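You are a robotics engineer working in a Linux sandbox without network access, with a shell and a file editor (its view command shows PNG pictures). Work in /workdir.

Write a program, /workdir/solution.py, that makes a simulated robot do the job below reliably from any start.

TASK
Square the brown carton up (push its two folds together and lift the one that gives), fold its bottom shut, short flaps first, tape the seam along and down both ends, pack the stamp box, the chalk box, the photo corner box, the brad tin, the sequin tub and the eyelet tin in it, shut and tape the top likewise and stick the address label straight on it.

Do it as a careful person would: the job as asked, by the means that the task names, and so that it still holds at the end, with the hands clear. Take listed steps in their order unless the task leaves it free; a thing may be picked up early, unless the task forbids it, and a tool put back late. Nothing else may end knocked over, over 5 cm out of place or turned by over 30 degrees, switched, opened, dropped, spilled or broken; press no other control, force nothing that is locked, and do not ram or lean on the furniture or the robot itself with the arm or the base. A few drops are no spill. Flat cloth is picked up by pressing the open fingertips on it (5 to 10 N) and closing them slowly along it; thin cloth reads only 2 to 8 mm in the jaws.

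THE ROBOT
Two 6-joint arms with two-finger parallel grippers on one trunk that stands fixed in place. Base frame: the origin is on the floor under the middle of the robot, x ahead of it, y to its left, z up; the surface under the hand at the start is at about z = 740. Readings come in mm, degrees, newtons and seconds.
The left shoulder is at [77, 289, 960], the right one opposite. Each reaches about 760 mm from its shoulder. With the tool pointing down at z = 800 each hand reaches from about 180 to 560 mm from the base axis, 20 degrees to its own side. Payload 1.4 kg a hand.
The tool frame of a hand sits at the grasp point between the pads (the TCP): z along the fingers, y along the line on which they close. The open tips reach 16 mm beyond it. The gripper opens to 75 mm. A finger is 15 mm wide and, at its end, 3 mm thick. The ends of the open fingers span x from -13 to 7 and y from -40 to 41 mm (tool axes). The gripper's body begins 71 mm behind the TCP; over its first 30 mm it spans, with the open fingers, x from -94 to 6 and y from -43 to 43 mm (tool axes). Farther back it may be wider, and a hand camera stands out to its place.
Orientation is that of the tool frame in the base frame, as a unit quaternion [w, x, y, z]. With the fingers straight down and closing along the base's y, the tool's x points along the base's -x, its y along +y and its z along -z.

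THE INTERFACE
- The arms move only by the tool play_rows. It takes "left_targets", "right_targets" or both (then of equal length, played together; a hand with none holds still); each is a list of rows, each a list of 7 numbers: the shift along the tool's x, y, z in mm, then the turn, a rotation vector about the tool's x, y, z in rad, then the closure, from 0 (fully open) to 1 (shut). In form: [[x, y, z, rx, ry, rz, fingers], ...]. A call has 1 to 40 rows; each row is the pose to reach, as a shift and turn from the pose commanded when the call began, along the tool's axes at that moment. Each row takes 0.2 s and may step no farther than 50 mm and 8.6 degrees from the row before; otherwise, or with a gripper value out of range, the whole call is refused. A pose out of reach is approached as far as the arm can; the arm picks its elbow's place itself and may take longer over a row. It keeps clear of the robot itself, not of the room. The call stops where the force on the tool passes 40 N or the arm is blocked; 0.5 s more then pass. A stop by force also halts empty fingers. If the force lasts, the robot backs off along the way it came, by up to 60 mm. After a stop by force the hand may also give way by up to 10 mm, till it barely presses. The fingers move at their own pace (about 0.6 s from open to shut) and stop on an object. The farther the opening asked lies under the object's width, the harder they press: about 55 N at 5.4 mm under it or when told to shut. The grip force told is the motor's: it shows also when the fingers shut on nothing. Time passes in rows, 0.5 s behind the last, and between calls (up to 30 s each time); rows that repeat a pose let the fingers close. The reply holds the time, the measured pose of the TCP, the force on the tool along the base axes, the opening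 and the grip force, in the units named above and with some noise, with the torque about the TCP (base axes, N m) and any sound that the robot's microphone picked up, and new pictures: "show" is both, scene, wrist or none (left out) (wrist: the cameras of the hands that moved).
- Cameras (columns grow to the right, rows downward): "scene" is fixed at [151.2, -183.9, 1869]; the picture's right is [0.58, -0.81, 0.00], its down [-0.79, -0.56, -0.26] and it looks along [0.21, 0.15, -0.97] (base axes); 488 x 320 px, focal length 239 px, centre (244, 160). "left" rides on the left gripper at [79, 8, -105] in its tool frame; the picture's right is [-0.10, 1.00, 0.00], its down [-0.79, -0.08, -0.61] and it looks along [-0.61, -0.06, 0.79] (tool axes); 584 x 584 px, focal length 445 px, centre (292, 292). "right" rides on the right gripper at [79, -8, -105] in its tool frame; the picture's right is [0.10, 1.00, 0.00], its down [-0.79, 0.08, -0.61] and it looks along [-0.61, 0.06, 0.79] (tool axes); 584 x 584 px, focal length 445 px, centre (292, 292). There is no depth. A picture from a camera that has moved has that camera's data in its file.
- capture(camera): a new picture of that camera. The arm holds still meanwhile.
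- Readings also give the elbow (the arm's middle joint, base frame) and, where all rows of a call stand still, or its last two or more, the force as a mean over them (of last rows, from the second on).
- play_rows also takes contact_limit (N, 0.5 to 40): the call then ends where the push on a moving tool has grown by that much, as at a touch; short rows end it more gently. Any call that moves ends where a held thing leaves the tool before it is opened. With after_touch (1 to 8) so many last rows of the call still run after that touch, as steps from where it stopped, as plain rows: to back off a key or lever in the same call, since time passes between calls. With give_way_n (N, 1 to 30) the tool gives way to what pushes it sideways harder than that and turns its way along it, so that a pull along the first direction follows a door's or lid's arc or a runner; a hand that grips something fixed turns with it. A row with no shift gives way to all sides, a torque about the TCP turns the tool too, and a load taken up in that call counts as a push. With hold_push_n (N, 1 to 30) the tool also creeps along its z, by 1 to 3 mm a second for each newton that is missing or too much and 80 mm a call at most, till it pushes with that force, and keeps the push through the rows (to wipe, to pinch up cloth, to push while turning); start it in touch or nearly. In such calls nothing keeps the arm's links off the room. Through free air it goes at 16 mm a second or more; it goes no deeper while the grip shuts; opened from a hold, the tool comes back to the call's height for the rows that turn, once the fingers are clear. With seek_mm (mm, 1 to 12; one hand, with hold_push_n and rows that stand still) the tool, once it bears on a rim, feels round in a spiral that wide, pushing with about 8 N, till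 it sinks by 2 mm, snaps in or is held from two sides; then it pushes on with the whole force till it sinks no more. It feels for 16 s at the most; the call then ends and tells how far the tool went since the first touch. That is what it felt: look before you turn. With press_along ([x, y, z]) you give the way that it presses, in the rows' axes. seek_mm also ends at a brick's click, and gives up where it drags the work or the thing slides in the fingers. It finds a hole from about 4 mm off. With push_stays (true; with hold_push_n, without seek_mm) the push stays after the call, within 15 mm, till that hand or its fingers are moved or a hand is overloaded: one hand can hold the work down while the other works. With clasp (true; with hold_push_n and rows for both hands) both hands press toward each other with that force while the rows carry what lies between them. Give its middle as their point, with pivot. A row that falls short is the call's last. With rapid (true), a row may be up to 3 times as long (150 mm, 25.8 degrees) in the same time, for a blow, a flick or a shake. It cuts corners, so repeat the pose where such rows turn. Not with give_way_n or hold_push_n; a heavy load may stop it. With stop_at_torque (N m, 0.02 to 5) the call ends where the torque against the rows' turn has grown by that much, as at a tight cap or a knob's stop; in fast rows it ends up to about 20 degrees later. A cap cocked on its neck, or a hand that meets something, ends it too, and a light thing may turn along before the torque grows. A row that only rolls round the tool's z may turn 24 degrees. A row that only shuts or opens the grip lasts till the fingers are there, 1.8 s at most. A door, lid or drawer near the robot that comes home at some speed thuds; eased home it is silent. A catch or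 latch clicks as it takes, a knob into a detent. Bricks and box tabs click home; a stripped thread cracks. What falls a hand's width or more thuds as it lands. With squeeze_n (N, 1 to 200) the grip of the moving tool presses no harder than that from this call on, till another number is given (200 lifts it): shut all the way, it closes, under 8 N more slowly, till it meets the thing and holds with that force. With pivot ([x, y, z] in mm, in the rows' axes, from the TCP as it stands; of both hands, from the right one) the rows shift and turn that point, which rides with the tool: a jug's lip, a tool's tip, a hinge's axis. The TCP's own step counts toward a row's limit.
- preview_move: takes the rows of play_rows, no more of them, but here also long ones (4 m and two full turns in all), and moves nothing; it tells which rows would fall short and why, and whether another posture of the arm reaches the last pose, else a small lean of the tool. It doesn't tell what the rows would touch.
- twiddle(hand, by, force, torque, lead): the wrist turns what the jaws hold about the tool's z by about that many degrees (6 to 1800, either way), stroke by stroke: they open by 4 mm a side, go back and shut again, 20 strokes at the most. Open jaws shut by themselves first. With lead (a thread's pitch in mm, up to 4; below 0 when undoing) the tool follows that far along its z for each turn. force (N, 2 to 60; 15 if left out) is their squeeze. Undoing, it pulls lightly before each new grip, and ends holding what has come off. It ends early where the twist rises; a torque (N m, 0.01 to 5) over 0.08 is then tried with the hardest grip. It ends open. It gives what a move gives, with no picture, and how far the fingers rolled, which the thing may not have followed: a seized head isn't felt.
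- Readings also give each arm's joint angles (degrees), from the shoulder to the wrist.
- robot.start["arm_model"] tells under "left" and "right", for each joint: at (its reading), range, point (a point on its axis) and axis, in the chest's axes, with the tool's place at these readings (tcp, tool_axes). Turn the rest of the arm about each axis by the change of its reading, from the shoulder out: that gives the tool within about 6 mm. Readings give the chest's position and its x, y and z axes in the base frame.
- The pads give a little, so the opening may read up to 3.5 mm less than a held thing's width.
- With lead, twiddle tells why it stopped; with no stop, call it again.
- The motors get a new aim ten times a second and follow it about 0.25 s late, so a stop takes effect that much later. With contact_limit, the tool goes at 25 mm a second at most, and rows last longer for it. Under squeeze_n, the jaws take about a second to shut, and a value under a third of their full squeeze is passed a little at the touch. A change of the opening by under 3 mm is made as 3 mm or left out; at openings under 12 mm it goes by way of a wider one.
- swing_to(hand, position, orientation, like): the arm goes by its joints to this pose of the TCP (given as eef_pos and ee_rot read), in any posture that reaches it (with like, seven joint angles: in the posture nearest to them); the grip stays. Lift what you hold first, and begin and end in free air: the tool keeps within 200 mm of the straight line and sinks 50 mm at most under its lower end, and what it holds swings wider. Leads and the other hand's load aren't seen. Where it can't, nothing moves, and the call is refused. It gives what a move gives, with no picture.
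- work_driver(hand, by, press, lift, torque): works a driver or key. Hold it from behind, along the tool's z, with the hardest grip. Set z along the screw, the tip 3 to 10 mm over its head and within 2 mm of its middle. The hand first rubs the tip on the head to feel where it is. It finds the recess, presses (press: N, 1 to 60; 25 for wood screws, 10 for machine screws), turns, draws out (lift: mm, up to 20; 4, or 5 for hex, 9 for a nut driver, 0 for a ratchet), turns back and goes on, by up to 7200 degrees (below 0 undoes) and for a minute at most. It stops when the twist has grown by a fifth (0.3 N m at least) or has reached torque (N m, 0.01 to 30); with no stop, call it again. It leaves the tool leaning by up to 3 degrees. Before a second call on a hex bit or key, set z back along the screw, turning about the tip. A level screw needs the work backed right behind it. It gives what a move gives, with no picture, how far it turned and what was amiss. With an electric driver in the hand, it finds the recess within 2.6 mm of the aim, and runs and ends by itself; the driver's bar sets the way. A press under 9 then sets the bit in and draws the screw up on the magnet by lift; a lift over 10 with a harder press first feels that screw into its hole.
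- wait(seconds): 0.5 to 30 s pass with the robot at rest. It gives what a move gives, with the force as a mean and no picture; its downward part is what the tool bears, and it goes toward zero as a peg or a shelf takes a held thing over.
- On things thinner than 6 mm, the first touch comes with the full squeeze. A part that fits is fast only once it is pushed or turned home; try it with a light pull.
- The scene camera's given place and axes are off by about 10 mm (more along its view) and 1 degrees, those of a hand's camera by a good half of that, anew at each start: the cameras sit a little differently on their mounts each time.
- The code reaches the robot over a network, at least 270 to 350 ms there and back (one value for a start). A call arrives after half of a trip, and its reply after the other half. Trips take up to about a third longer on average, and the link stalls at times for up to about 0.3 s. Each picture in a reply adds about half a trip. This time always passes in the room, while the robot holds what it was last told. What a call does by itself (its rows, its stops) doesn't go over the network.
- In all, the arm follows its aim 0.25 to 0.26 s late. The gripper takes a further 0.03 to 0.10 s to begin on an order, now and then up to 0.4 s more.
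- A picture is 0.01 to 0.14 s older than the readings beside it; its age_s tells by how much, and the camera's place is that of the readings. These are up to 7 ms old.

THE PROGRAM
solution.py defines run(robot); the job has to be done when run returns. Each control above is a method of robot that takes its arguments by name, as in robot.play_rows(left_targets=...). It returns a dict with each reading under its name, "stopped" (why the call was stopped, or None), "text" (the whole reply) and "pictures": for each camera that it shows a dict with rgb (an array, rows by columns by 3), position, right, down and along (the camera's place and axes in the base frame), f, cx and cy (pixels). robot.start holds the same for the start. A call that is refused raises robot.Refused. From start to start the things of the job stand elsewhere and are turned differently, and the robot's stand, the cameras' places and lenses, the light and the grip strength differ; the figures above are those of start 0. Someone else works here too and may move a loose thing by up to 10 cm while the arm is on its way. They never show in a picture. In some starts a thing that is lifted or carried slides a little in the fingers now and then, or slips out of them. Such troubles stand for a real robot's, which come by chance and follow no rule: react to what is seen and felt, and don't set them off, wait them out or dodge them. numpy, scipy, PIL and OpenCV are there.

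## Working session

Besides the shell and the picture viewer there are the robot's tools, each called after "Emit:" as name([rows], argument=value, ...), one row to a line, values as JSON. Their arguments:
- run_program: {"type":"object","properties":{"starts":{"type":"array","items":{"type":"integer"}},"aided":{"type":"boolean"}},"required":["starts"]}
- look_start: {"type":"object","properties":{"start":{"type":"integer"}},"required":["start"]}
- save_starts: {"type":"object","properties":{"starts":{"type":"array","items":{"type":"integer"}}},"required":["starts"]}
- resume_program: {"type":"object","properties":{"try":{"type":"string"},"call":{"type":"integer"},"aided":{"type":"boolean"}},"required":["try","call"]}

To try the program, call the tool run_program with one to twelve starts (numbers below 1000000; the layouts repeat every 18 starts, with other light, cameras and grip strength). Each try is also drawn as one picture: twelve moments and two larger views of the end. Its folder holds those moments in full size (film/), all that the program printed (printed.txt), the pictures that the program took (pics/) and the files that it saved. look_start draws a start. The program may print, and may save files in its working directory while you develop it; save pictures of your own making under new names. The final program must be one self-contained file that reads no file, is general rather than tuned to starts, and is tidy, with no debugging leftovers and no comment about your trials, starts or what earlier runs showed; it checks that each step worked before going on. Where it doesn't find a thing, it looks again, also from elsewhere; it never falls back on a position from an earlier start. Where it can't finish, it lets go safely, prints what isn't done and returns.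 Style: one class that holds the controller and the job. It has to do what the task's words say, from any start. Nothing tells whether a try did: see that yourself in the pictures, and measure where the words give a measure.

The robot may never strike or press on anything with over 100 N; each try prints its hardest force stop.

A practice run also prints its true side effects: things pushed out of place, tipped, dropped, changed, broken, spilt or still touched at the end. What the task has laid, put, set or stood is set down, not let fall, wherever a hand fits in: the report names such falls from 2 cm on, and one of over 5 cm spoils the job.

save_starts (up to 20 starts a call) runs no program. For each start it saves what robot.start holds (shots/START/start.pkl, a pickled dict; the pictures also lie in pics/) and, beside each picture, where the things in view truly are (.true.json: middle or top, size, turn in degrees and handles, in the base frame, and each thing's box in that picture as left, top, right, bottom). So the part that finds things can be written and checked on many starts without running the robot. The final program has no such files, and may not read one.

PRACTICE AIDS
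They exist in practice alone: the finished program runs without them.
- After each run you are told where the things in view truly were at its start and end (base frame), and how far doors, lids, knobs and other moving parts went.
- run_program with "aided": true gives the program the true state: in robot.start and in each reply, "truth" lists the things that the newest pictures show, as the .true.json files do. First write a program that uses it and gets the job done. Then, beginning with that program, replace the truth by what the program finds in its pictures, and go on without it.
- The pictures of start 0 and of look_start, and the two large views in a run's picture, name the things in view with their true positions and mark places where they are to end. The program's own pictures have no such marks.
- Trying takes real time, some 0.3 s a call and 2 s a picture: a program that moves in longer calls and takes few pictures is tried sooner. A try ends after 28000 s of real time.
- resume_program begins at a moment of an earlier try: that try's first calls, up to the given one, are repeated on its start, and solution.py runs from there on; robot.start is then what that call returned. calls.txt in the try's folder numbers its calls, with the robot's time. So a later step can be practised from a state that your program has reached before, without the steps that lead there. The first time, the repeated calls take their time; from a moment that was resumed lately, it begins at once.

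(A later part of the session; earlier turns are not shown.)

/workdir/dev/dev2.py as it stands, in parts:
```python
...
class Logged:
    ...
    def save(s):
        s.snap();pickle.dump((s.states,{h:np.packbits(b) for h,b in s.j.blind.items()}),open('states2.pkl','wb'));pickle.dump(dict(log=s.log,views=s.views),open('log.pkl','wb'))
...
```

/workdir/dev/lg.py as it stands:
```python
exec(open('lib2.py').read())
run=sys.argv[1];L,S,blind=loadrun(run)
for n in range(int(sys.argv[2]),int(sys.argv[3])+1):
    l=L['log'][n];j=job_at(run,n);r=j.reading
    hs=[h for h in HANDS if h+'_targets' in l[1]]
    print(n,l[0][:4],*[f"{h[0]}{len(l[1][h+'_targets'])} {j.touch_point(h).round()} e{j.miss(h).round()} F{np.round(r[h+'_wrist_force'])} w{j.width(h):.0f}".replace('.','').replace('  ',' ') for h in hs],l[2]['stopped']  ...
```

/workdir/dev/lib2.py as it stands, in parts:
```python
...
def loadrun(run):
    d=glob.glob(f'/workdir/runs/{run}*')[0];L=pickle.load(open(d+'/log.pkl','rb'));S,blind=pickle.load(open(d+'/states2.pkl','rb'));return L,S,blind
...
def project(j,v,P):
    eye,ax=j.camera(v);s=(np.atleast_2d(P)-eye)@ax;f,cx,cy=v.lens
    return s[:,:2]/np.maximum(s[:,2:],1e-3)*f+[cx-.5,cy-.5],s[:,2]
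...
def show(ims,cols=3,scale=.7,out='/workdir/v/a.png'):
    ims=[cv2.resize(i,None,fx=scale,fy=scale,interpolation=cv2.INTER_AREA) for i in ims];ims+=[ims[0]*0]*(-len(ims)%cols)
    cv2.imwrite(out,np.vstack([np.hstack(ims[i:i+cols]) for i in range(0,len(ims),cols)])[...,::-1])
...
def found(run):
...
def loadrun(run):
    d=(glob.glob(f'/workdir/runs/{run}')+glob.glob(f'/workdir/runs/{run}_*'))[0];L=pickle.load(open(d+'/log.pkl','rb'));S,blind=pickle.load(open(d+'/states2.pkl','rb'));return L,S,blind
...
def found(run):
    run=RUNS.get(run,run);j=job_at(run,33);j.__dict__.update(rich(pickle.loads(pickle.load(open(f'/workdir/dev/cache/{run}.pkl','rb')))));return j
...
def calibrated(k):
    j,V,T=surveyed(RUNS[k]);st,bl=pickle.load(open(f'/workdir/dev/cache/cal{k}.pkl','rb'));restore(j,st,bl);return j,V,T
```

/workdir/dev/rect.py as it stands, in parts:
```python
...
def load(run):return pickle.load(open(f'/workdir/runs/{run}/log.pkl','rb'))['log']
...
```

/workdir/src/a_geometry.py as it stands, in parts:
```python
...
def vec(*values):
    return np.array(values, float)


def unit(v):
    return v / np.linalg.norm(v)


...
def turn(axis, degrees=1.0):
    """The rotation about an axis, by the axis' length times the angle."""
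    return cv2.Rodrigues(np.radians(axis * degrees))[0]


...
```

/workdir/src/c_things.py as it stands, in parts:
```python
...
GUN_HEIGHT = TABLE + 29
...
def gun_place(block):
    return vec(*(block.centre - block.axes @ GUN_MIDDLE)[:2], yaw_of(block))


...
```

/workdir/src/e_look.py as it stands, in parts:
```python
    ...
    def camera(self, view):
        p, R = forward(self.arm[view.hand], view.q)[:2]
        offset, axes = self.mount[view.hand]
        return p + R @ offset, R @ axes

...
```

```bash
cd /workdir; cat runs/109_start0/printed.txt | cut -c1-190 | tail -120; ls runs/109_start0
```

```text
  [65] l[437 -34 896] e[-3 3 -1] F[-8 11 -1] W92/88 B-/90/90/- T88/84/4/17 [352.0, 88.0, 794.0] 39.0 90
  [66] l[437 -36 894] e[-3 1 -3] F[-7 9 -2] W92/88 B-/90/90/- T88/84/4/17 [352.0, 88.0, 794.0] 39.0 90
  [67] l[406 -45 950] e[-0 -1 3] F[ 1 2 -5] W92/88 B-/90/90/- T88/84/4/17 [352.0, 88.0, 794.0] 39.0 90
  [68] l[ 289 127 1012] e[-3 -3 -2] F[ 2 -5 2] W92/88 B-/90/90/- T88/84/4/17 [352.0, 88.0, 794.0] 39.0 90
  [69] r[ 275 -121 1013] e[0 2 1] F[-1 0 -4] W92/88 B-/90/90/- T88/84/4/17 [352.0, 88.0, 794.0] 39.0 90
  [71] box [401.  24.  38.  88.] [85.  4. 85. 17.] q0.96 err[0.8 2.3 0. ] -0.6 W92/88 B-/90/90/90 T88/84/4/17
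  [72] l[261 337 948] e[ 2 -3 -1] F[1 0 3] W92/88 B-/90/90/90 T88/84/4/17 [352.0, 88.0, 794.0] 39.0 90
  [73] r[401 120 946] e[-1 -1 -6] F[ -9 -12 -4] W92/88 B-/90/90/90 T88/84/4/17 [352.0, 88.0, 794.0] 39.0 90
  [74] r[424 143 900] e[ 0 0 -0] F[-11 -12 -2] W92/88 B-/90/90/90 T88/84/4/17 [352.0, 88.0, 794.0] 39.0 90
  [75] r[426 145 902] e[2 2 2] F[-12 -12 -1] W92/88 B-/90/-/90 T88/84/4/17 [351.0, 89.0, 794.0] 38.0 90
  [76] r[449 112 884] e[ 3 -3 -0] F[-1 -1 9] W90/90 B-/90/-/90 T86/87/44/17 [350.0, 85.0, 794.0] 39.0 90
  [77] r[436 134 901] e[4 2 3] F[-9 -9 0] W90/90 B-/90/-/90 T84/83/18/17 [352.0, 88.0, 794.0] 38.0 90
  [78] r[435 132 899] e[3 0 2] F[-8 -8 -1] W90/90 B-/90/-/90 T84/83/18/17 [352.0, 88.0, 794.0] 38.0 90
  [79] r[419 105 957] e[ 1 4 10] F[8 9 2] W90/90 B-/90/-/90 T84/83/18/17 [352.0, 88.0, 794.0] 38.0 90
  [80] l[ 281 152 1013] e[ 0 -5 -2] F[ 0 1 -3] W90/90 B-/90/-/90 T84/83/18/17 [352.0, 88.0, 794.0] 38.0 90
  [81] r[ 270 -109 1011] e[-1 -1 -1] F[4 4 1] W90/90 B-/90/-/90 T84/83/18/17 [352.0, 88.0, 794.0] 38.0 90
  [83] box [400.  25.  39.  90.] [85. 19. 85. 19.] q0.97 err[-3.3  0.9  0. ] 0.7 W90/90 B-/90/-/90 T84/83/18/17
  [84] l[336 93 914] e[-4 -6 -4] F[ 5 -3 2] W90/90 B-/90/-/- T84/83/18/17 [352.0, 88.0, 794.0] 38.0 90
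  [85] r[462 -48 916] e[ 3 1 -2] F[-12 -0 -0] W90/90 B-/90/90/90 T84/83/18/17 [352.0, 88.0, 794.0] 38.0 90
  [86] l[357 80 912] e[-0 1 0] F[-5 5 -1] r[439 -30 913] e[-3 -1 1] F[13 1 0] W90/90 B-/90/90/90 T84/83/18/17 [352.0, 88.0, 794.0] 38.0 90
  [87] l[360 72 896] e[-9 9 -8] F[-8 10 1] r[428 -22 905] e[-2 -9 0] F[10 -4 3] W90/90 B-/90/90/90 T85/83/22/26 [352.0, 88.0, 794.0] 38.0 90
  [88] l[366 65 891] e[-9 8 -8] F[-6 7 3] r[423 -15 900] e[-2 -9 1] F[11 -3 3] W90/90 B-/90/90/90 T86/86/34/35 [352.0, 88.0, 794.0] 38.0 90
  [89] l[371 59 885] e[-9 9 -6] F[-6 8 3] r[417 -8 892] e[-2 -8 1] F[10 -2 4] W90/90 B-/90/-/90 T87/87/45/46 [352.0, 88.0, 794.0] 38.0 90
  [90] l[376 53 874] e[-9 9 -7] F[-8 8 5] r[412 -2 882] e[-3 -8 1] F[10 -1 4] W90/90 B-/90/-/90 T88/88/59/58 [352.0, 88.0, 794.0] 38.0 90
  [91] l[379 48 860] e[-10 10 -7] F[-6 7 6] r[408  3 868] e[-2 -8 0] F[10 0 3] W90/90 B-/90/-/90 T89/89/76/71 [352.0, 88.0, 794.0] 38.0 90
  [92] l[380 47 848] e[-11 11 -2] F[-9 9 10] r[407  6 851] e[-2 -8 1] F[ 1 -3 8] W90/90 B-/90/-/- T90/90/90/88 [352.0, 88.0, 794.0] 38.0 90
  [94] l[341 99 932] e[ 1 -0 1] F[ 4 -5 2] r[456 -50 930] e[-3 -1 -1] F[-12  0 -2] W90/90 B-/90/-/- T87/87/53/52 [352.0, 88.0, 794.0] 38.0 90
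  [95] l[ 279 154 1007] e[ 0 -3 -2] F[-3 4 -4] W90/90 B-/90/-/- T87/87/53/52 [352.0, 88.0, 794.0] 38.0 90
  [96] r[ 272 -108 1013] e[ 0 -2 2] F[4 1 3] W90/90 B-/90/-/- T87/87/53/52 [352.0, 88.0, 794.0] 38.0 90
  [98] box [403.  24.  38.  91.] [85. 53. 85. 53.] q0.97 err[-0.4  0.3  0. ] -0.0 W90/90 B-/90/-/- T87/87/53/52
fold_long_flaps 0-98
  [99] r[ 258 -341 947] e[-1 -1 -2] F[ 7 -1 1] W90/90 B-/90/-/- T87/87/53/52 [352.0, 88.0, 794.0] 38.0 90
  [100] l[341 452 811] e[ 1 -3 -3] F[1 1 3] W90/90 B-/90/-/- T87/87/53/52 [352.0, 88.0, 794.0] 38.0 90
  [102] l[344 460 775] e[ 1 -1 1] F[ 1 -1 4] W90/90 B-/90/-/- T87/87/53/52 [352.0, 88.0, 794.0] 38.0 90
  [103] l[343 461 744] e[ 0 0 -0] F[ 1 -2 4] W90/90 B-/90/-/- T87/87/53/52 [352.0, 88.0, 794.0] 38.0 90
  [104] l[343 461 744] e[-0 -0 -0] F[ 1 -2 6] W90/90 B-/90/-/- T87/87/53/52 [352.0, 88.0, 794.0] 38.0 90
  [105] l[385 668 840] e[ 3 -2 0] F[-0 0 -8] W90/90 B-/90/-/- T87/87/53/52 [352.0, 88.0, 794.0] 38.0 90
  [107] l[278 -69 801] e[-10 -4 -0] F[0 2 1] W90/90 B-/90/-/- T87/87/53/52 [352.0, 88.0, 794.0] 38.0 90
  [108] r[460 69 920] e[-0 -0 -2] F[-10 -5 -1] W90/90 B-/90/-/- T87/87/53/52 [352.0, 88.0, 794.0] 38.0 90
  [109] r[457 70 846] e[-3 1 -5] F[ 1 0 13] W90/90 B-/90/-/- T90/90/90/90 [352.0, 88.0, 794.0] 38.0 90
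  [110] l[299 -59 802] e[ 2 -1 1] F[-0 -1 -0] W90/90 B-/90/-/- T90/90/90/90 [352.0, 88.0, 794.0] 38.0 90
  TEXT 111 heard: rip
  [111] l[323 -39 801] e[18 13 0] F[ -2 -10 -6] r[455 72 845] e[-5 3 -6] F[ 1 0 11] W90/90 B-/90/-/- T90/90/90/90 [369.0, 102.0, 794.0] 38.0 90
  TEXT 112 heard: rip
  [112] l[335 -30 835] e[12 8 -2] F[ -4 -3 -11] W90/90 B-/90/-/- T90/90/90/90 [381.0, 113.0, 794.0] 38.0 90
  [113] l[340 -25 850] e[18 13 -1] F[ -1 -1 -10] W90/90 B-/90/-/- T90/90/90/90 [381.0, 113.0, 794.0] 38.0 90
  [114] l[339 -22 853] e[17 16 -4] F[ -1  0 -11] W90/90 B-/90/-/- T90/90/90/90 [381.0, 113.0, 794.0] 38.0 90
  TEXT 115 heard: rip
  [115] l[361 -5 854] e[ 6 8 -5] F[ 1 -7 3] r[455 73 847] e[-5 4 -4] F[-2 0 10] W90/90 B-/90/-/- T90/90/90/90 [381.0, 113.0, 794.0] 38.0 90
  [116] r[455 74 959] e[-5 4 2] F[ 0 1 -4] W90/90 B-/90/-/- T90/90/90/90 [381.0, 113.0, 794.0] 38.0 90
  [117] r[ 259 -339 949] e[0 1 0] F[ 5 -0 2] W90/90 B-/90/-/- T90/90/90/90 [381.0, 113.0, 794.0] 38.0 90
  TEXT 118 heard: rip, rip, rip
  [119] l[494 84 853] e[ 9 -5 -6] F[-9 -2 4] W90/90 B-/90/-/- T90/90/90/90 [381.0, 113.0, 794.0] 38.0 90
  TEXT 120 heard: snap, rip
  [120] r[311 -48 807] e[-0 -0 0] F[ 1 -1 5] W90/90 B-/90/-/- T90/90/90/90 [381.0, 113.0, 794.0] 38.0 90
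  TEXT 121 heard: rip
  [121] l[502 91 853] e[ 5 -6 -4] F[-11 -2  3] W90/90 B-/90/-/- T90/90/90/90 [381.0, 113.0, 794.0] 38.0 90
  [122] l[510 98 853] e[ 5 -6 -4] F[-11 -1  3] W90/90 B-/90/-/- T90/90/90/90 [381.0, 113.0, 794.0] 38.0 90
  TEXT 123 heard: rip
  [123] l[515 102 854] e[ 3 -6 -3] F[-11 -2  2] W90/90 B-/90/-/- T90/90/90/90 [381.0, 113.0, 794.0] 38.0 90
  [124] l[520 107 853] e[ 3 -7 -4] F[-11 -2  3] W90/90 B-/90/-/- T90/90/90/90 [381.0, 113.0, 794.0] 38.0 90
  [125] l[529 126 822] e[ 7  9 -35] F[-4 -0 -3] W90/90 B-/90/-/- T90/90/90/90 [381.0, 113.0, 794.0] 38.0 90
  TEXT 126 heard: snap, rip
  [126] l[517 113 803] e[ 1  1 -26] F[ 3 4 -1] r[334 -32 812] e[6 2 5] F[-11 -8  3] W90/90 B-/90/-/- T90/90/90/90 [372.0, 106.0, 794.0] 38.0 90
  TEXT 127 heard: snap, rip
  [127] l[518 113 781] e[ 2  0 -18] F[5 3 0] W90/90 B-/90/-/- T90/90/90/90 [372.0, 106.0, 794.0] 38.0 90
  [128] l[520 112 781] e[ 4 -0 -18] F[ 1 2 -0] r[334 -32 811] e[5 2 4] F[-7 -6 4] W90/90 B-/90/-/- T90/90/90/90 [372.0, 106.0, 794.0] 38.0 90
  [129] l[519 112 787] e[ 3 -1 -12] F[14 4 -8] W90/90 B-/90/-/- T90/90/90/90 [372.0, 106.0, 794.0] 38.0 90
  [130] l[519 112 787] e[ 3 -1 -12] F[13 3 -8] W90/90 B-/90/-/- T90/90/90/90 [372.0, 106.0, 794.0] 38.0 90
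  TEXT 131 heard: snap
  [131] l[519 112 788] e[ 3 -1 -11] F[12 3 -8] W90/90 B-/90/-/- T90/90/90/90 [372.0, 106.0, 794.0] 38.0 90
  [132] l[546 131 785] e[ 8  2 -14] F[-13 -1 -1] r[309 -46 802] e[-3 0 -5] F[ 5 4 -4] W90/90 B-/90/-/- T90/90/90/90 [372.0, 107.0, 794.0] 38.0 90
  [133] r[ 260 -339 949] e[1 1 0] F[-1 2 -5] W90/90 B-/90/-/- T90/90/90/90 [372.0, 107.0, 794.0] 38.0 90
  [135] l[384 657 817] e[12 -8 -2] F[ 8 0 -6] W90/90 B-/90/-/- T90/90/90/90 [372.0, 107.0, 794.0] 38.0 90
  [136] l[377 665 771] e[-3 1 1] F[ 1 -1 -0] W90/90 B-/90/-/- T90/90/90/90 [372.0, 107.0, 794.0] 38.0 90
  [137] l[377 667 770] e[-3 3 4] F[ 1 -2 6] W90/90 B-/90/-/- T90/90/90/90 [372.0, 107.0, 794.0] 38.0 90
  [138] l[375 666 766] e[-4 2 1] F[ 0 -1 2] W90/90 B-/90/-/- T90/90/90/90 [372.0, 107.0, 794.0] 38.0 90
  [139] l[340 459 816] e[-0 4 2] F[-1 -0 -4] W90/90 B-/90/-/- T90/90/90/90 [372.0, 107.0, 794.0] 38.0 90
  [140] l[ 307 143 1017] e[-3 -6 -0] F[ 2 -2 -2] W90/90 B-/90/-/- T90/90/90/90 [372.0, 107.0, 794.0] 38.0 90
  [141] r[ 290 -98 1012] e[-0 3 1] F[-6 -5 -5] W90/90 B-/90/-/- T90/90/90/90 [372.0, 107.0, 794.0] 38.0 90
  [143] box [423.  43.  38.  91.] [90. 90. 90. 90.] q0.98 err[-0.   0.4  0. ] -0.5 W90/90 B-/90/-/- T90/90/90/90
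tape_seam 98-143
  [144] l[261 337 949] e[ 2 -3 -0] F[ 1 -1 4] W90/90 [372.0, 107.0, 794.0] 38.0 90
  [145] r[ 443 -315 943] e[ 2 -1 -1] F[-8 2 -2] W90/90 [372.0, 107.0, 794.0] 38.0 90
  [147] r[ 420 -376 938] e[ 3 -1 -1] F[11 -1 1] W90/90 [372.0, 107.0, 794.0] 38.0 90
  [149] r[ 413 -413 812] e[-2 4 -3] F[ 2 -0 4] W90/90 [372.0, 107.0, 794.0] 38.0 90
  [150] r[ 436 -415 823] e[ 7 -7 8] F[-4 1 4] W90/90 [372.0, 107.0, 794.0] 38.0 90
  [151] r[ 447 -397 813] e[-2 0 -2] F[-5 1 3] W90/90 [372.0, 107.0, 794.0] 38.0 90
  [152] r[ 454 -397 824] e[ 5 -0 9] F[-6 1 6] W90/90 [372.0, 107.0, 794.0] 38.0 90
  [153] r[ 395 -423 907] e[-2 4 -8] F[ 2 2 -6] W90/90 [372.0, 107.0, 794.0] 38.0 90
  [154] r[419 -7 959] e[1 0 2] F[-2 -7 -1] W90/90 [372.0, 107.0, 794.0] 38.0 90
  [155] r[420 -6 920] e[-2 -1 -2] F[ 0 -0 4] W90/90 [372.0, 107.0, 794.0] 38.0 90
  [156] r[413 -13 855] e[-0 -2 1] F[ 1 -0 4] W90/90 [372.0, 107.0, 794.0] 38.0 90
  [157] l[465 26 866] e[ -8 -9 -11] F[-11  6 -1] W90/90 [372.0, 107.0, 794.0] 38.0 90
  [158] l[468 35 848] e[-5 0 1] F[ 5 -4 9] W90/90 [372.0, 106.0, 794.0] 38.0 90
  [159] r[413 -15 852] e[-1 -4 -4] F[ 4 3 -4] W90/90 [372.0, 106.0, 794.0] 38.0 90
  [160] r[366 -50 872] e[-0 -2 -5] F[ 5 3 -5] W90/90 [372.0, 106.0, 794.0] 38.0 90
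  [161] r[ 259 -338 949] e[ 0 2 -0] F[ 0 2 -6] W90/90 [372.0, 106.0, 794.0] 38.0 90
  [162] l[473 32 886] e[ 1 -3 9] F[-3 -0 -4] W90/90 [372.0, 106.0, 794.0] 38.0 90
  [163] l[415 -37 873] e[-9 -9 -4] F[ 8 -7 1] W90/90 [372.0, 106.0, 794.0] 38.0 90
  [164] l[421 -26 848] e[-3 2 1] F[-1 -1 13] W90/90 [372.0, 106.0, 794.0] 38.0 90
  [165] l[425 -28 879] e[ 1 -0 2] F[-2 -0 -4] W90/90 [372.0, 106.0, 794.0] 38.0 90
  [166] l[394 -2 873] e[-6 -5 -4] F[ 7 -6 0] W90/90 [372.0, 106.0, 794.0] 38.0 90
  [167] l[394  5 849] e[-6 1 2] F[-0 -1 15] W90/90 [372.0, 106.0, 794.0] 38.0 90
  [168] l[398  1 878] e[-1 -3 1] F[-1 0 -5] W90/90 [372.0, 106.0, 794.0] 38.0 90
  [169] l[448 -8 865] e[-10 -5 -12] F[-9 7 -2] W90/90 [372.0, 106.0, 794.0] 38.0 90
  [170] l[453 -0 848] e[-4 2 1] F[ 1 -1 12] W90/90 [372.0, 106.0, 794.0] 38.0 90
  [171] l[460 -6 887] e[ 3 -3 10] F[-2 0 -4] W90/90 [372.0, 106.0, 794.0] 38.0 90
  [172] l[425 20 872] e[-8 -9 -5] F[ 7 -7 0] W90/90 [372.0, 106.0, 794.0] 38.0 90
  [173] l[431 32 848] e[-2 3 1] F[ 1 -0 13] W90/90 [372.0, 106.0, 794.0] 38.0 90
  [174] l[435 29 880] e[ 2 -0 3] F[-0 -1 -4] W90/90 [372.0, 106.0, 794.0] 38.0 90
  [175] l[483 16 867] e[ -8 -7 -10] F[-11  6 -2] W90/90 [372.0, 106.0, 794.0] 38.0 90
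  [176] l[484 25 848] e[-7 1 1] F[ 1 -0 12] W90/90 [372.0, 106.0, 794.0] 38.0 90
  [177] l[491 20 887] e[ 1 -3 10] F[-1 1 -4] W90/90 [372.0, 106.0, 794.0] 38.0 90
  [178] l[459 46 872] e[-7 -9 -5] F[ 8 -6 1] W90/90 [372.0, 106.0, 794.0] 38.0 90
  [179] l[463 57 848] e[-3 2 1] F[ 1 -0 13] W90/90 [372.0, 106.0, 794.0] 38.0 90
  [180] l[467 55 899] e[ 0 -0 2] F[-2 0 -4] W90/90 [372.0, 106.0, 794.0] 38.0 90
stick_label 143-180
return_gun 180-191
time 2200.4
calls.txt
film
film.png
log.pkl
pics
printed.txt
solution.py
states2.pkl
```

```bash
cd /workdir; python3 - <<'E'
import pickle
L=pickle.load(open('runs/109_start0/log.pkl','rb'))['log']
for n in (143,):
    r=L[n][2]
    for t in r.get('truth',[]):print({k:v for k,v in t.items() if k!='box'})
for n in (111,112,120,126,127,131):print(n,[l for l in L[n][2]['text'].split('\n') if 'heard' in l])
E
python3 dev/lg.py 107 0 45 2>&1 | cut -c1-170 | tail -45
```

```text
{'name': 'brown carton', 'centre': [372.0, 107.0, 794.0], 'size': [220.0, 101.0, 4.0], 'yaw': 38.0, 'tilt': 90, 'foot_top_z': [743.0, 844.0]}
{'name': 'address label', 'centre': [485.0, -379.0, 815.0], 'size': [76.0, 114.0, 0.0], 'yaw': -60.0, 'tilt': 0, 'foot_top_z': [814.0, 816.0]}
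{'name': 'brown carton front top flap', 'centre': [397.0, 74.0, 844.0], 'handles': [[417.0, 49.0, 844.0]], 'moves': 'turns', 'axis': [0.79, 0.61, 0.0], 'pivot': [372.0, 107.0, 845.0], 'now': 90.2, 'shut_open': [90.0, 0.0]}
{'name': 'brown carton left top flap', 'centre': [366.0, -2.0, 841.0], 'handles': [[392.0, 18.0, 841.0]], 'moves': 'turns', 'axis': [-0.61, 0.79, 0.0], 'pivot': [334.0, -27.0, 841.0], 'now': 89.9, 'shut_open': [90.0, 0.0]}
{'name': 'brown carton left wall', 'centre': [334.0, -27.0, 794.0], 'moves': 'turns', 'axis': [0.0, 0.0, -1.0], 'pivot': [384.0, -89.0, 794.0], 'now': 90.0, 'shut_open': [90.0, 0.0]}
{'name': 'brown carton back top flap', 'centre': [448.0, 9.0, 844.0], 'handles': [[428.0, 35.0, 844.0]], 'moves': 'turns', 'axis': [-0.79, -0.61, 0.0], 'pivot': [473.0, -23.0, 845.0], 'now': 90.1, 'shut_open': [90.0, 0.0]}
{'name': 'brown carton right top flap', 'centre': [479.0, 85.0, 841.0], 'handles': [[453.0, 66.0, 841.0]], 'moves': 'turns', 'axis': [0.61, -0.79, 0.0], 'pivot': [511.0, 110.0, 841.0], 'now': 89.9, 'shut_open': [90.0, 0.0]}
{'name': 'brown carton back wall', 'centre': [473.0, -23.0, 794.0], 'moves': 'turns', 'axis': [0.0, 0.0, -1.0], 'pivot': [558.0, 46.0, 794.0], 'now': 90.0, 'shut_open': [90.0, 0.0]}
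{'name': 'brown carton right wall', 'centre': [511.0, 110.0, 794.0], 'moves': 'turns', 'axis': [0.0, 0.0, -1.0], 'pivot': [461.0, 172.0, 794.0], 'now': 90.0, 'shut_open': [90.0, 0.0]}
{'name': 'label feeder', 'centre': [507.0, -366.0, 777.0], 'size': [120.0, 118.0, 75.0], 'yaw': -60.0, 'tilt': 0, 'foot_top_z': [740.0, 815.0]}
111 ['heard: rip']
112 ['heard: rip']
120 ['heard: snap, rip']
126 ['heard: snap, rip']
127 ['heard: snap, rip']
131 ['heard: snap']
Traceback (most recent call last):
  File "/workdir/dev/lg.py", line 1, in <module>
    exec(open('lib2.py').read())
         ~~~~^^^^^^^^^^^
FileNotFoundError: [Errno 2] No such file or directory: 'lib2.py'
```

```bash
cd /workdir/dev; python3 lg.py 107 0 45 2>&1 | cut -c1-170 | tail -40; python3 - <<'E'
import pickle
L=pickle.load(open('../runs/107_start0/log.pkl','rb'))['log']
for n in range(45):
    h=[l for l in L[n][2]['text'].split('\n') if 'heard' in l]
    if h:print(n,h)
E
```

```text
6 play l6 [354 708 766] e[ 1 -3 -3] F[ 1 -1 6] w22 
7 play l6 [356 708 842] e[ 3 -2 3] F[ 0 -0 -9] w22 
8 play l39 [244 -51 885] e[ 1 -4 6] F[-2 -1 0] w22 
9 play r16 [436 35 999] e[-1 1 -1] F[-10 -6 -4] w75 
10 play r11 [430 33 925] e[-6 -2 -4] F[ 2 0 16] w45 
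11 play l5 [254 -47 879] e[-0 -4 -0] F[-0 -7 -1] w22 
12 play l9 [266 -42 878] e[-1 -5 -1] F[ -5 -10 -3] w22 r9 [430 34 925] e[-7 -0 -4] F[-0 0 13] w45 
13 play l9 [263 -38 907] e[-1 0 -8] F[ -3 -2 -11] w22 
14 play l5 [262 -38 921] e[-3 -0 -8] F[ -1 -2 -11] w22 
15 play l3 [280 -28 937] e[16 10 2] F[-0 -2 -8] w22 
16 play l19 [315 -14 935] e[ 4 4 -2] F[-4 2 -1] w22 r19 [431 36 926] e[-6 1 -3] F[-1 -2 10] w45 
17 play r15 [ 434  39 1035] e[-3 4 -0] F[-11 -6 -7] w45 
18 play r19 [ 260 -340 950] e[1 0 1] F[ 6 -1 1] w45 
19 play l40 [446 37 934] e[-8 -5 -3] F[-10 -0  1] w22 
20 play l1 [446 37 934] e[-8 -4 -3] F[-11  0  1] w22 
21 play r26 [239 -50 884] e[ 1 -1 -1] F[ 2 -2 2] w0 
22 play l5 [459 43 935] e[-9 -4 -0] F[-12 -0 -2] w22 
23 play l4 [468 47 934] e[-9 -4 -1] F[-13  1 -2] w22 
24 play l4 [476 50 934] e[-9 -4 -1] F[-12  1 -2] w22 
25 play l4 [483 53 934] e[-9 -4 -1] F[-13 -1 -2] w22 
26 play l4 [489 56 934] e[-8 -4 -1] F[-14  0 -2] w22 
27 play l18 [489 59 899] e[-1 3 -8] F[11 2 -2] w22 r18 [273 -32 891] e[3 3 6] F[-11 -5  0] w0 
28 play l7 [490 59 869] e[-0 3 -8] F[6 4 1] w22 
29 play l4 [492 59 869] e[ 2 2 -8] F[-0 1 -1] w22 r4 [273 -32 891] e[2 3 6] F[-6 -4 1] w0 
30 play l7 [491 57 876] e[ 1 1 -1] F[18 0 -5] w22 
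31 play l6 [491 57 877] e[ 1 0 -0] F[18 1 -5] w22 
32 play l6 [492 58 877] e[ 2 1 -0] F[17 1 -5] w22 
33 play l6 [517 67 873] e[ 1 -0 -4] F[-16 -0 -6] w22 r6 [245 -48 884] e[ 2 -0 -1] F[ 7 4 -2] w0 
34 play r19 [ 259 -340 951] e[1 0 2] F[-6 2 -4] w0 
35 play l38 [372 662 816] e[ 0 0 -0] F[ 6 1 -6] w22 
36 play l5 [379 672 784] e[ 5 7 16] F[ 2 -2 1] w22 
37 play l2 [380 674 781] e[ 6 9 17] F[ 0 -2 5] w22 
38 play l6 [342 462 743] e[2 9 1] F[ 1 -1 3] w60 
39 play l5 [341 461 818] e[1 8 5] F[-0 0 -4] w60 
40 play l16 [ 272 117 1079] e[-1 0 1] F[ 1 1 -5] w75 
41 play r15 [ 231 -142 1050] e[0 1 1] F[ 0 -1 -4] w75 
42 capt 
43 capt 
44 play l31 [336 127 866] e[-0 0 -0] F[2 1 3] w0 
45 play l2 [333 126 861] e[-0 0 -0] F[ 3 0 -4] w0 r2 [ 231 -142 1051] e[1 2 2] F[ 0 0 -2] w75 
12 ['heard: rip']
13 ['heard: rip']
14 ['heard: rip']
16 ['heard: rip']
19 ['heard: rip, rip, rip, rip, rip']
22 ['heard: rip']
27 ['heard: rip']
28 ['heard: rip']
32 ['heard: snap']
```

View /workdir/runs/109_start0/film.png

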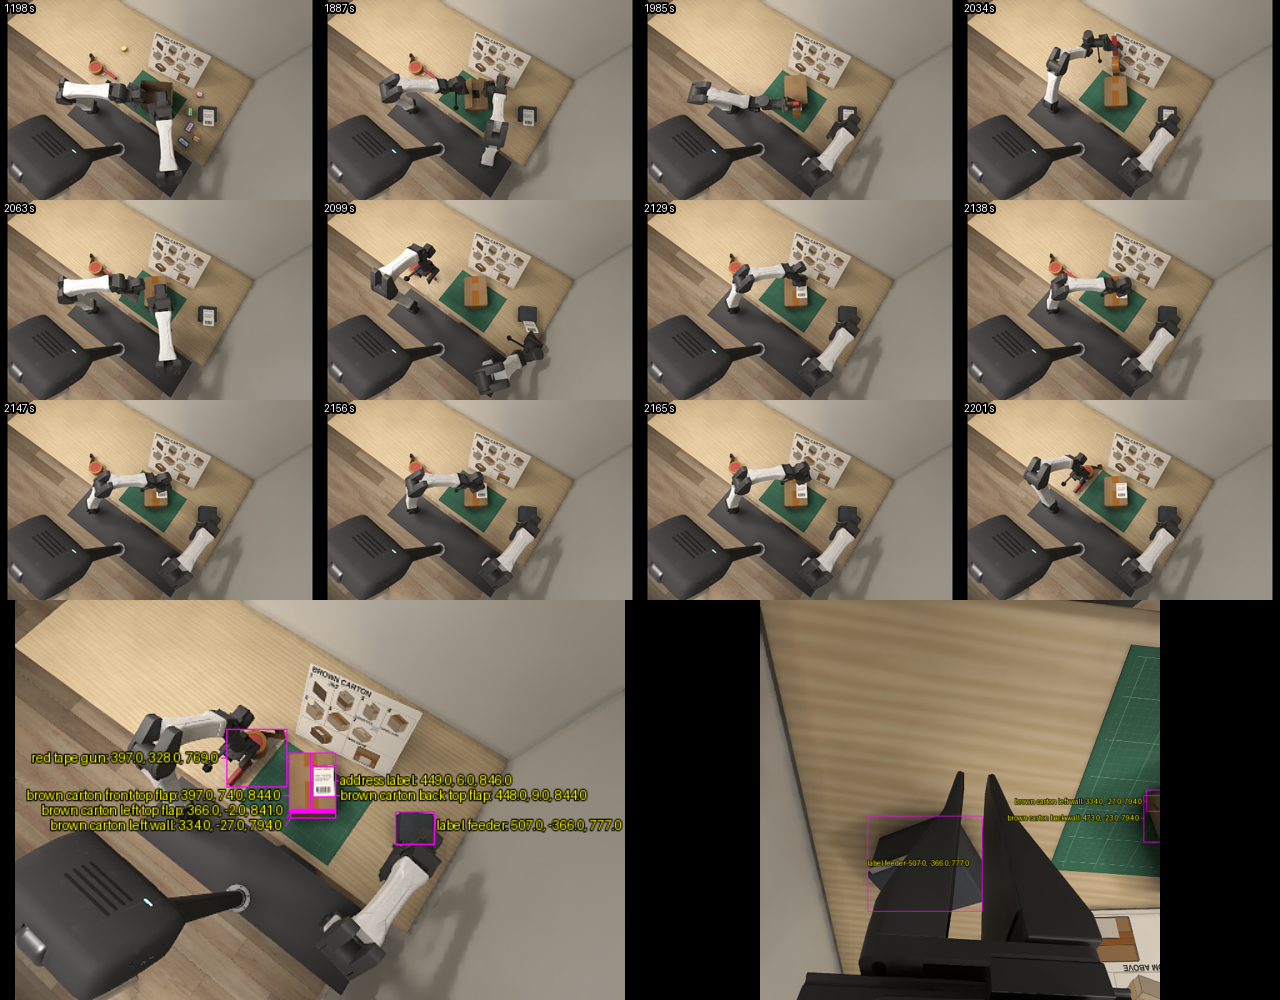

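```bash
cd /workdir/dev; cat pv.py; ls ../runs/109_start0/pics | grep -v json | grep -v scene | tr '\n' ' '; python3 pv.py 109 142 143
```

```text
exec(open('lib2.py').read())
# usage: pv.py run n1 n2 ... : hand views at calls
run=sys.argv[1];L,S,blind=loadrun(run);want=[int(a) for a in sys.argv[2:]]
print([n for n,*_ in L['views']])
show([rich(v).rgb for n,v,st,T in L['views'] if n in want],min(3,len(want)) if len(want)!=4 else 2,.75 if len(want)<5 else .6)
562_right.png 572_left.png 573_right.png 589_left.png 590_right.png 600_left.png 601_right.png 612_left.png 613_right.png 621_left.png 622_right.png 632_left.png 633_right.png 644_left.png 645_right.png 659_left.png 660_right.png 663_left.png 704_left.png 705_right.png 708_right.png 710_right.png 744_left.png [10, 11, 27, 28, 38, 39, 50, 51, 59, 60, 70, 71, 82, 83, 97, 98, 101, 142, 143, 146, 148, 182]
```

View /workdir/v/a.png

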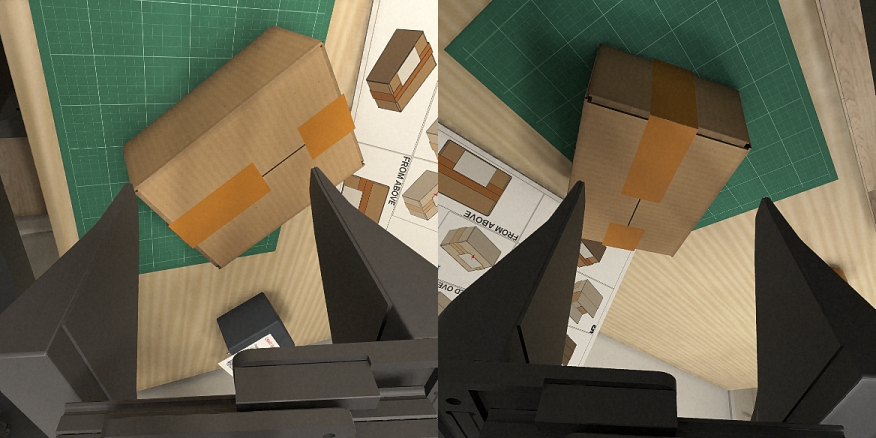

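```bash
cd /workdir/dev; cat > u1.py <<'E'
exec(open('lib2.py').read())
L,S,blind=loadrun('109');L=L['log']
for n in (105,107,111,115,119,120,121,124,126,127,131,135):
    r=L[n][2]
    for t in r.get('truth',[]):
        if 'gun' in t['name'] or 'tape' in t['name']:print(n,{k:v for k,v in t.items() if k not in('box','name')})
    print(n,r['time'],r['left_eef_pos'],r['left_ee_rot'],r['left_wrist_force'],r['left_moment'])
print(L[118][2]['time'],len(L[118][1]['left_targets']),len(L[119][1]['left_targets']))
E
python3 u1.py; sed -n 1,200p lib2.py | grep -n "^def " ; grep -l snap e*.py k*.py x*.py w*.py | tr '\n' ' '
```

```text
105 {'centre': [331.0, 528.0, 840.0], 'size': [307.0, 125.0, 58.0], 'yaw': 88.0, 'tilt': 1, 'foot_top_z': [808.0, 873.0], 'handles': [[345.0, 434.0, 842.0]]}
105 1936.1 [346.6, 457.7, 830.8] [-0.003, 0.705, 0.708, -0.028] [-0.5, 0.2, -8.5] [-0.27, -0.09, 0.07]
107 {'centre': [225.0, -113.0, 936.0], 'size': [307.0, 125.0, 58.0], 'yaw': 31.0, 'tilt': 91, 'foot_top_z': [774.0, 1098.0], 'handles': [[226.0, -110.0, 1031.0]]}
107 1951.8 [246.3, -112.3, 995.0] [0.63, 0.362, 0.627, -0.281] [0.0, 1.7, 0.9] [0.2, -0.03, -0.12]
111 {'centre': [260.0, -93.0, 933.0], 'size': [307.0, 125.0, 58.0], 'yaw': 34.0, 'tilt': 91, 'foot_top_z': [770.0, 1097.0], 'handles': [[256.0, -94.0, 1028.0]]}
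111 1965.6 [282.1, -93.7, 991.3] [0.647, 0.373, 0.62, -0.242] [-1.5, -10.3, -5.7] [-0.7, 0.8, 0.0]
115 {'centre': [304.0, -58.0, 986.0], 'size': [307.0, 125.0, 58.0], 'yaw': 40.0, 'tilt': 89, 'foot_top_z': [823.0, 1150.0], 'handles': [[303.0, -59.0, 1082.0]]}
115 1975.4 [325.5, -58.9, 1041.6] [0.63, 0.375, 0.631, -0.253] [1.4, -6.9, 3.0] [0.25, -0.33, 0.11]
119 {'centre': [530.0, 110.0, 1002.0], 'size': [307.0, 125.0, 58.0], 'yaw': -141.0, 'tilt': 91, 'foot_top_z': [841.0, 1162.0], 'handles': [[584.0, 153.0, 1066.0]]}
119 1996.5 [589.8, 140.9, 1033.1] [0.471, 0.072, 0.715, -0.512] [-9.0, -2.4, 3.9] [-0.46, 0.29, 0.26]
120 {'centre': [530.0, 110.0, 1001.0], 'size': [307.0, 125.0, 58.0], 'yaw': -141.0, 'tilt': 91, 'foot_top_z': [841.0, 1162.0], 'handles': [[584.0, 154.0, 1066.0]]}
120 2001.4 [590.2, 141.4, 1033.0] [0.47, 0.071, 0.716, -0.512] [-7.9, -1.7, 3.8] [-0.37, 0.28, 0.24]
121 {'centre': [538.0, 118.0, 1001.0], 'size': [307.0, 125.0, 58.0], 'yaw': -141.0, 'tilt': 91, 'foot_top_z': [841.0, 1161.0], 'handles': [[594.0, 163.0, 1064.0]]}
121 2003.4 [599.3, 149.7, 1032.1] [0.466, 0.068, 0.715, -0.517] [-10.8, -1.7, 3.1] [-0.29, 0.29, 0.22]
124 {'centre': [558.0, 134.0, 1001.0], 'size': [307.0, 125.0, 58.0], 'yaw': -141.0, 'tilt': 91, 'foot_top_z': [841.0, 1161.0], 'handles': [[614.0, 178.0, 1064.0]]}
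124 2009.0 [619.5, 165.4, 1032.1] [0.463, 0.067, 0.715, -0.519] [-10.9, -2.1, 2.9] [-0.25, 0.27, 0.17]
126 {'centre': [592.0, 165.0, 930.0], 'size': [307.0, 125.0, 58.0], 'yaw': -142.0, 'tilt': 90, 'foot_top_z': [788.0, 1071.0], 'handles': [[659.0, 218.0, 971.0]]}
126 2015.5 [658.1, 198.1, 945.5] [0.377, -0.038, 0.722, -0.579] [3.4, 4.1, -0.8] [0.7, -0.84, -0.1]
127 {'centre': [592.0, 165.0, 907.0], 'size': [307.0, 125.0, 58.0], 'yaw': -142.0, 'tilt': 90, 'foot_top_z': [766.0, 1048.0], 'handles': [[659.0, 218.0, 949.0]]}
127 2017.9 [657.9, 198.2, 923.4] [0.378, -0.038, 0.721, -0.58] [5.4, 3.2, 0.3] [0.81, -0.84, -0.08]
131 {'centre': [568.0, 145.0, 932.0], 'size': [307.0, 125.0, 58.0], 'yaw': -141.0, 'tilt': 91, 'foot_top_z': [773.0, 1090.0], 'handles': [[625.0, 191.0, 993.0]]}
131 2026.5 [627.3, 173.8, 963.3] [0.452, 0.051, 0.716, -0.53] [12.1, 3.1, -8.2] [0.31, -0.4, -0.19]
135 {'centre': [331.0, 517.0, 819.0], 'size': [307.0, 125.0, 58.0], 'yaw': 88.0, 'tilt': 1, 'foot_top_z': [788.0, 850.0], 'handles': [[344.0, 423.0, 820.0]]}
135 2046.2 [344.0, 448.3, 808.7] [-0.018, 0.704, 0.709, -0.035] [7.7, 0.5, -6.4] [-0.48, -0.19, 0.12]
1994.0 40 7
24:def dry(n):return Job(Dry(pickle.load(open(f'/workdir/shots/{n}/start.pkl','rb'))))
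25:def loadrun(run):
27:def job_at(run,idx=-1):
33:def truths(L):return {t['name'].replace('brown carton ','').replace('brown ',''):t for l in L['log'] for t in l[2].get('truth',[])}
34:def project(j,v,P):
38:def overlay(j,v,blocks=None,parts=(),mask=None):
51:def show(ims,cols=3,scale=.7,out='/workdir/v/a.png'):
54:def alltruth(run):
56:def views_of(run):return [rich(v[1]) for v in loadrun(run)[0]['views']]
57:def found(run):
67:def make_dry():
92:def do(j,name,*a,lim=12):
99:def rows_of(run,n,hand):
104:def loadrun(run):
106:def surveyed(run):
109:def found(run):
111:def dry_at(r,i):
114:def calibrated(k):
e27.py x2.py 
```

```bash
cd /workdir/dev; cat e27.py | head -60; python3 - <<'E'
from PIL import Image
import glob
im=Image.open('/workdir/runs/109_start0/pics/663_left.png');print(im.size)
E
ls -t /workdir/v | head -40 | tr '\n' ' '
```

```text
def experiment(j):
    j.note(j.robot.capture(camera='scene'));c,b=boxat(j);c[2]=926;b=wrap(b);print(c,b)
    s,n,G,rep=taping(j,c,b);rep('start')
    j.move(left=[G(124,-50,-152,-6,-1.5)],speed=30,rest=2,show='scene');rep('down')
    for psi,dz in((-140,-50),(-130,-48),(-120,-46),(-110,-44),(-100,-40),(-100,-50)):
        j.move(left=[G(124+max(0,psi+132)*.45,dz,psi,-5,0)],speed=30,rest=2,show='scene');rep(f'cut{psi}')
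        if 'snap' in j.reading['text']:break
    j.go('right',j.aim['right'].p-30*s,push=NO_PUSH)
    j.go('left',j.aim['left'].p+30*s,push=NO_PUSH,show='scene');rep('away')
(584, 584)
a.png scenes1.png scenes0.png 
```

View /workdir/runs/109_start0/pics/663_left.png

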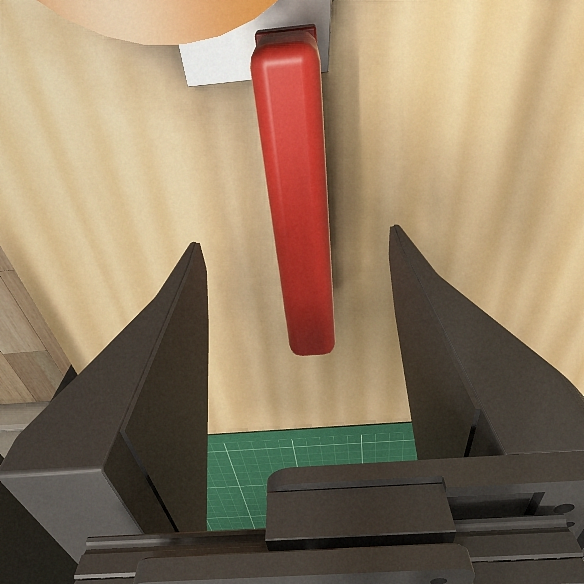

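```bash
cd /workdir/dev; cat > u2.py <<'E'
exec(open('lib2.py').read())
from PIL import Image
out=[]
for k in (0,2,5,8):
    j,V=calibrated(k)[:2] if isinstance(calibrated(k),tuple) else (calibrated(k),None)
    break
import inspect as I
print(open('lib2.py').read().split('def loadrun(run):')[2])
E
python3 u2.py 2>&1 | tail -30; sed -n 34,53p lib2.py
```

```text
    d=(glob.glob(f'/workdir/runs/{run}')+glob.glob(f'/workdir/runs/{run}_*'))[0];L=pickle.load(open(d+'/log.pkl','rb'));S,blind=pickle.load(open(d+'/states2.pkl','rb'));return L,S,blind
def surveyed(run):
    k=job_at(run,33);L,S,blind=loadrun(run);V=[rich(v[1]) for v in L['views'][:16]];k.arm=dict(RATED);k.blocks={'table':k.blocks['table']}
    k.mount=rich(pickle.loads(L['views'][15][2]))['mount'];T={t['name']:t for l in L['log'][:34] for t in l[2].get('truth',[])};return k,V,T
def found(run):
    run=RUNS.get(run,run);j=job_at(run,33);j.__dict__.update(rich(pickle.loads(pickle.load(open(f'/workdir/dev/cache/{run}.pkl','rb')))));return j
def dry_at(r,i):
    j=found(r);st,rd,cmd,q=pickle.load(open(f'/workdir/dev/cache/dry{r}_{i}.pkl','rb'));j.__dict__.update(rich(pickle.loads(st)));j.reading=rd;j.robot.r=dict(rd);j.robot.cmd=cmd;j.robot.q=q;return j

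def calibrated(k):
    j,V,T=surveyed(RUNS[k]);st,bl=pickle.load(open(f'/workdir/dev/cache/cal{k}.pkl','rb'));restore(j,st,bl);return j,V,T

def project(j,v,P):
    eye,ax=j.camera(v);s=(np.atleast_2d(P)-eye)@ax;f,cx,cy=v.lens
    return s[:,:2]/np.maximum(s[:,2:],1e-3)*f+[cx-.5,cy-.5],s[:,2]
EDG=[(a,b) for a in range(8) for b in range(a) if bin(a^b).count('1')==1]
def overlay(j,v,blocks=None,parts=(),mask=None):
    im=v.rgb.copy()
    if mask:m=j.mask(v,mask);im[m&~ndimage.binary_erosion(m)]=(255,0,255)
    for n,b in (j.blocks if blocks is None else blocks).items():
        if n=='table':continue
        C=corners(b)
        for a,c in EDG:
            uv,z=project(j,v,np.linspace(C[a],C[c],30));uv=uv[z>30]
            if len(uv)>1:cv2.polylines(im,[np.round(np.clip(uv,-3000,3000)*8).astype(np.int32)],False,(0,255,255),1,cv2.LINE_AA,3)
    for p in parts:
        uv,z=project(j,v,p)
        if z.min()>20:cv2.polylines(im,[np.round(cv2.convexHull(uv.astype(np.float32))*8).astype(np.int32)],True,(0,0,255),1,cv2.LINE_AA,3)
    return im
def show(ims,cols=3,scale=.7,out='/workdir/v/a.png'):
    ims=[cv2.resize(i,None,fx=scale,fy=scale,interpolation=cv2.INTER_AREA) for i in ims];ims+=[ims[0]*0]*(-len(ims)%cols)
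    cv2.imwrite(out,np.vstack([np.hstack(ims[i:i+cols]) for i in range(0,len(ims),cols)])[...,::-1])
```

```bash
cd /workdir/dev; cat > u2.py <<'E'
exec(open('lib2.py').read())
out=[]
for k in (0,2,5,8,11):
    j,V,T=calibrated(k);g=found(k).blocks['gun'];pl=gun_place(g);R=turn(Z,pl[2]);o=vec(*pl[:2],GUN_HEIGHT)
    for v in V:
        eye=j.camera(v)[0];head=o+R@vec(205,-5,0)
        uv,z=project(j,v,head)
        if z[0]>0 and 60<uv[0,0]<524 and 60<uv[0,1]<330:
            # rectify onto plane z=GUN_HEIGHT+25
            xs,ys=np.meshgrid(np.linspace(120,280,400),np.linspace(70,-70,350))
            P=o+np.stack([xs,ys,0*xs+25],-1).reshape(-1,3)@R.T
            m=project(j,v,P)[0].reshape(350,400,2).astype(np.float32)
            im=cv2.remap(v.rgb,m[...,0],m[...,1],cv2.INTER_CUBIC)
            d=unit(eye-head)@R
            out.append((np.linalg.norm(eye-head)/d[2]**2,im,d))
out.sort(key=lambda o:o[0])
for o in out[:6]:print(o[0],o[2]*100)
ims=[]
for o in out[:6]:
    im=o[1].copy()
    for x in range(140,280,20):
        for y in range(-60,70,20):cv2.circle(im,(int((x-120)*2.5),int((70-y)*2.5)),1,(0,0,255),-1)
    ims.append(im)
show(ims,3,1)
E
python3 u2.py 2>&1 | tail
```

```text
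551.6920427492977 [-55.7   8.7  82.6]
579.7520186581388 [-55.9  18.3  80.9]
586.2685561455977 [-54.3  20.2  81.5]
592.7394450109393 [-53.2  22.1  81.7]
724.6697657455437 [-57.5  31.1  75.7]
758.1790108959001 [-65.8 -13.7  74.1]
```

View /workdir/v/a.png

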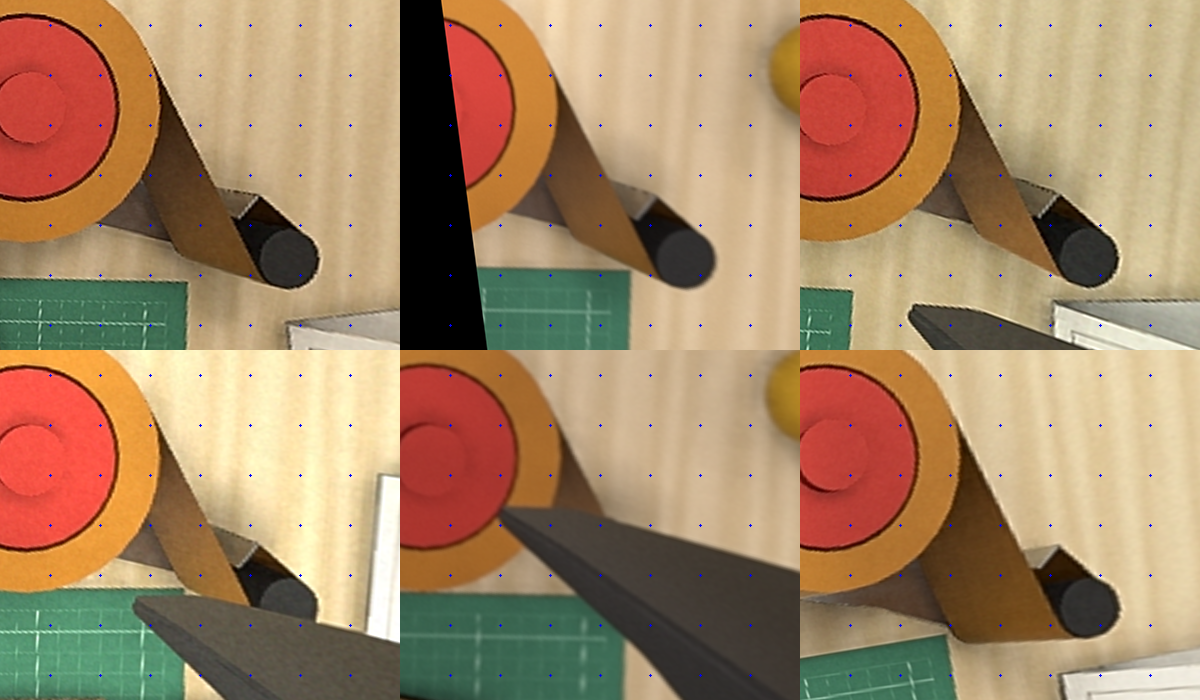

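```bash
cd /workdir; sed -n '1,3p;612,622p' runs/109_start0/calls.txt | cut -c1-200; python3 - <<'E'
from PIL import Image
a=Image.open('/workdir/runs/109_start0/pics/704_left.png').crop((200,100,500,350)).resize((750,625),Image.LANCZOS)
b=Image.open('/workdir/runs/109_start0/pics/705_right.png').crop((160,40,430,360)).resize((527,625),Image.LANCZOS)
c=Image.new('RGB',(1277,625));c.paste(a,(0,0));c.paste(b,(750,0));c.save('/workdir/v/a.png')
E
```

```text
1 2.7 s play_rows
2 7.0 s play_rows
3 7.3 s capture
612 1972.4 s play_rows
613 1975.4 s play_rows
614 1979.5 s play_rows
615 1985.0 s play_rows
616 1994.0 s play_rows
617 1996.5 s play_rows
618 2001.4 s play_rows
619 2003.4 s play_rows
620 2005.3 s play_rows
621 2007.1 s play_rows
622 2009.0 s play_rows
```

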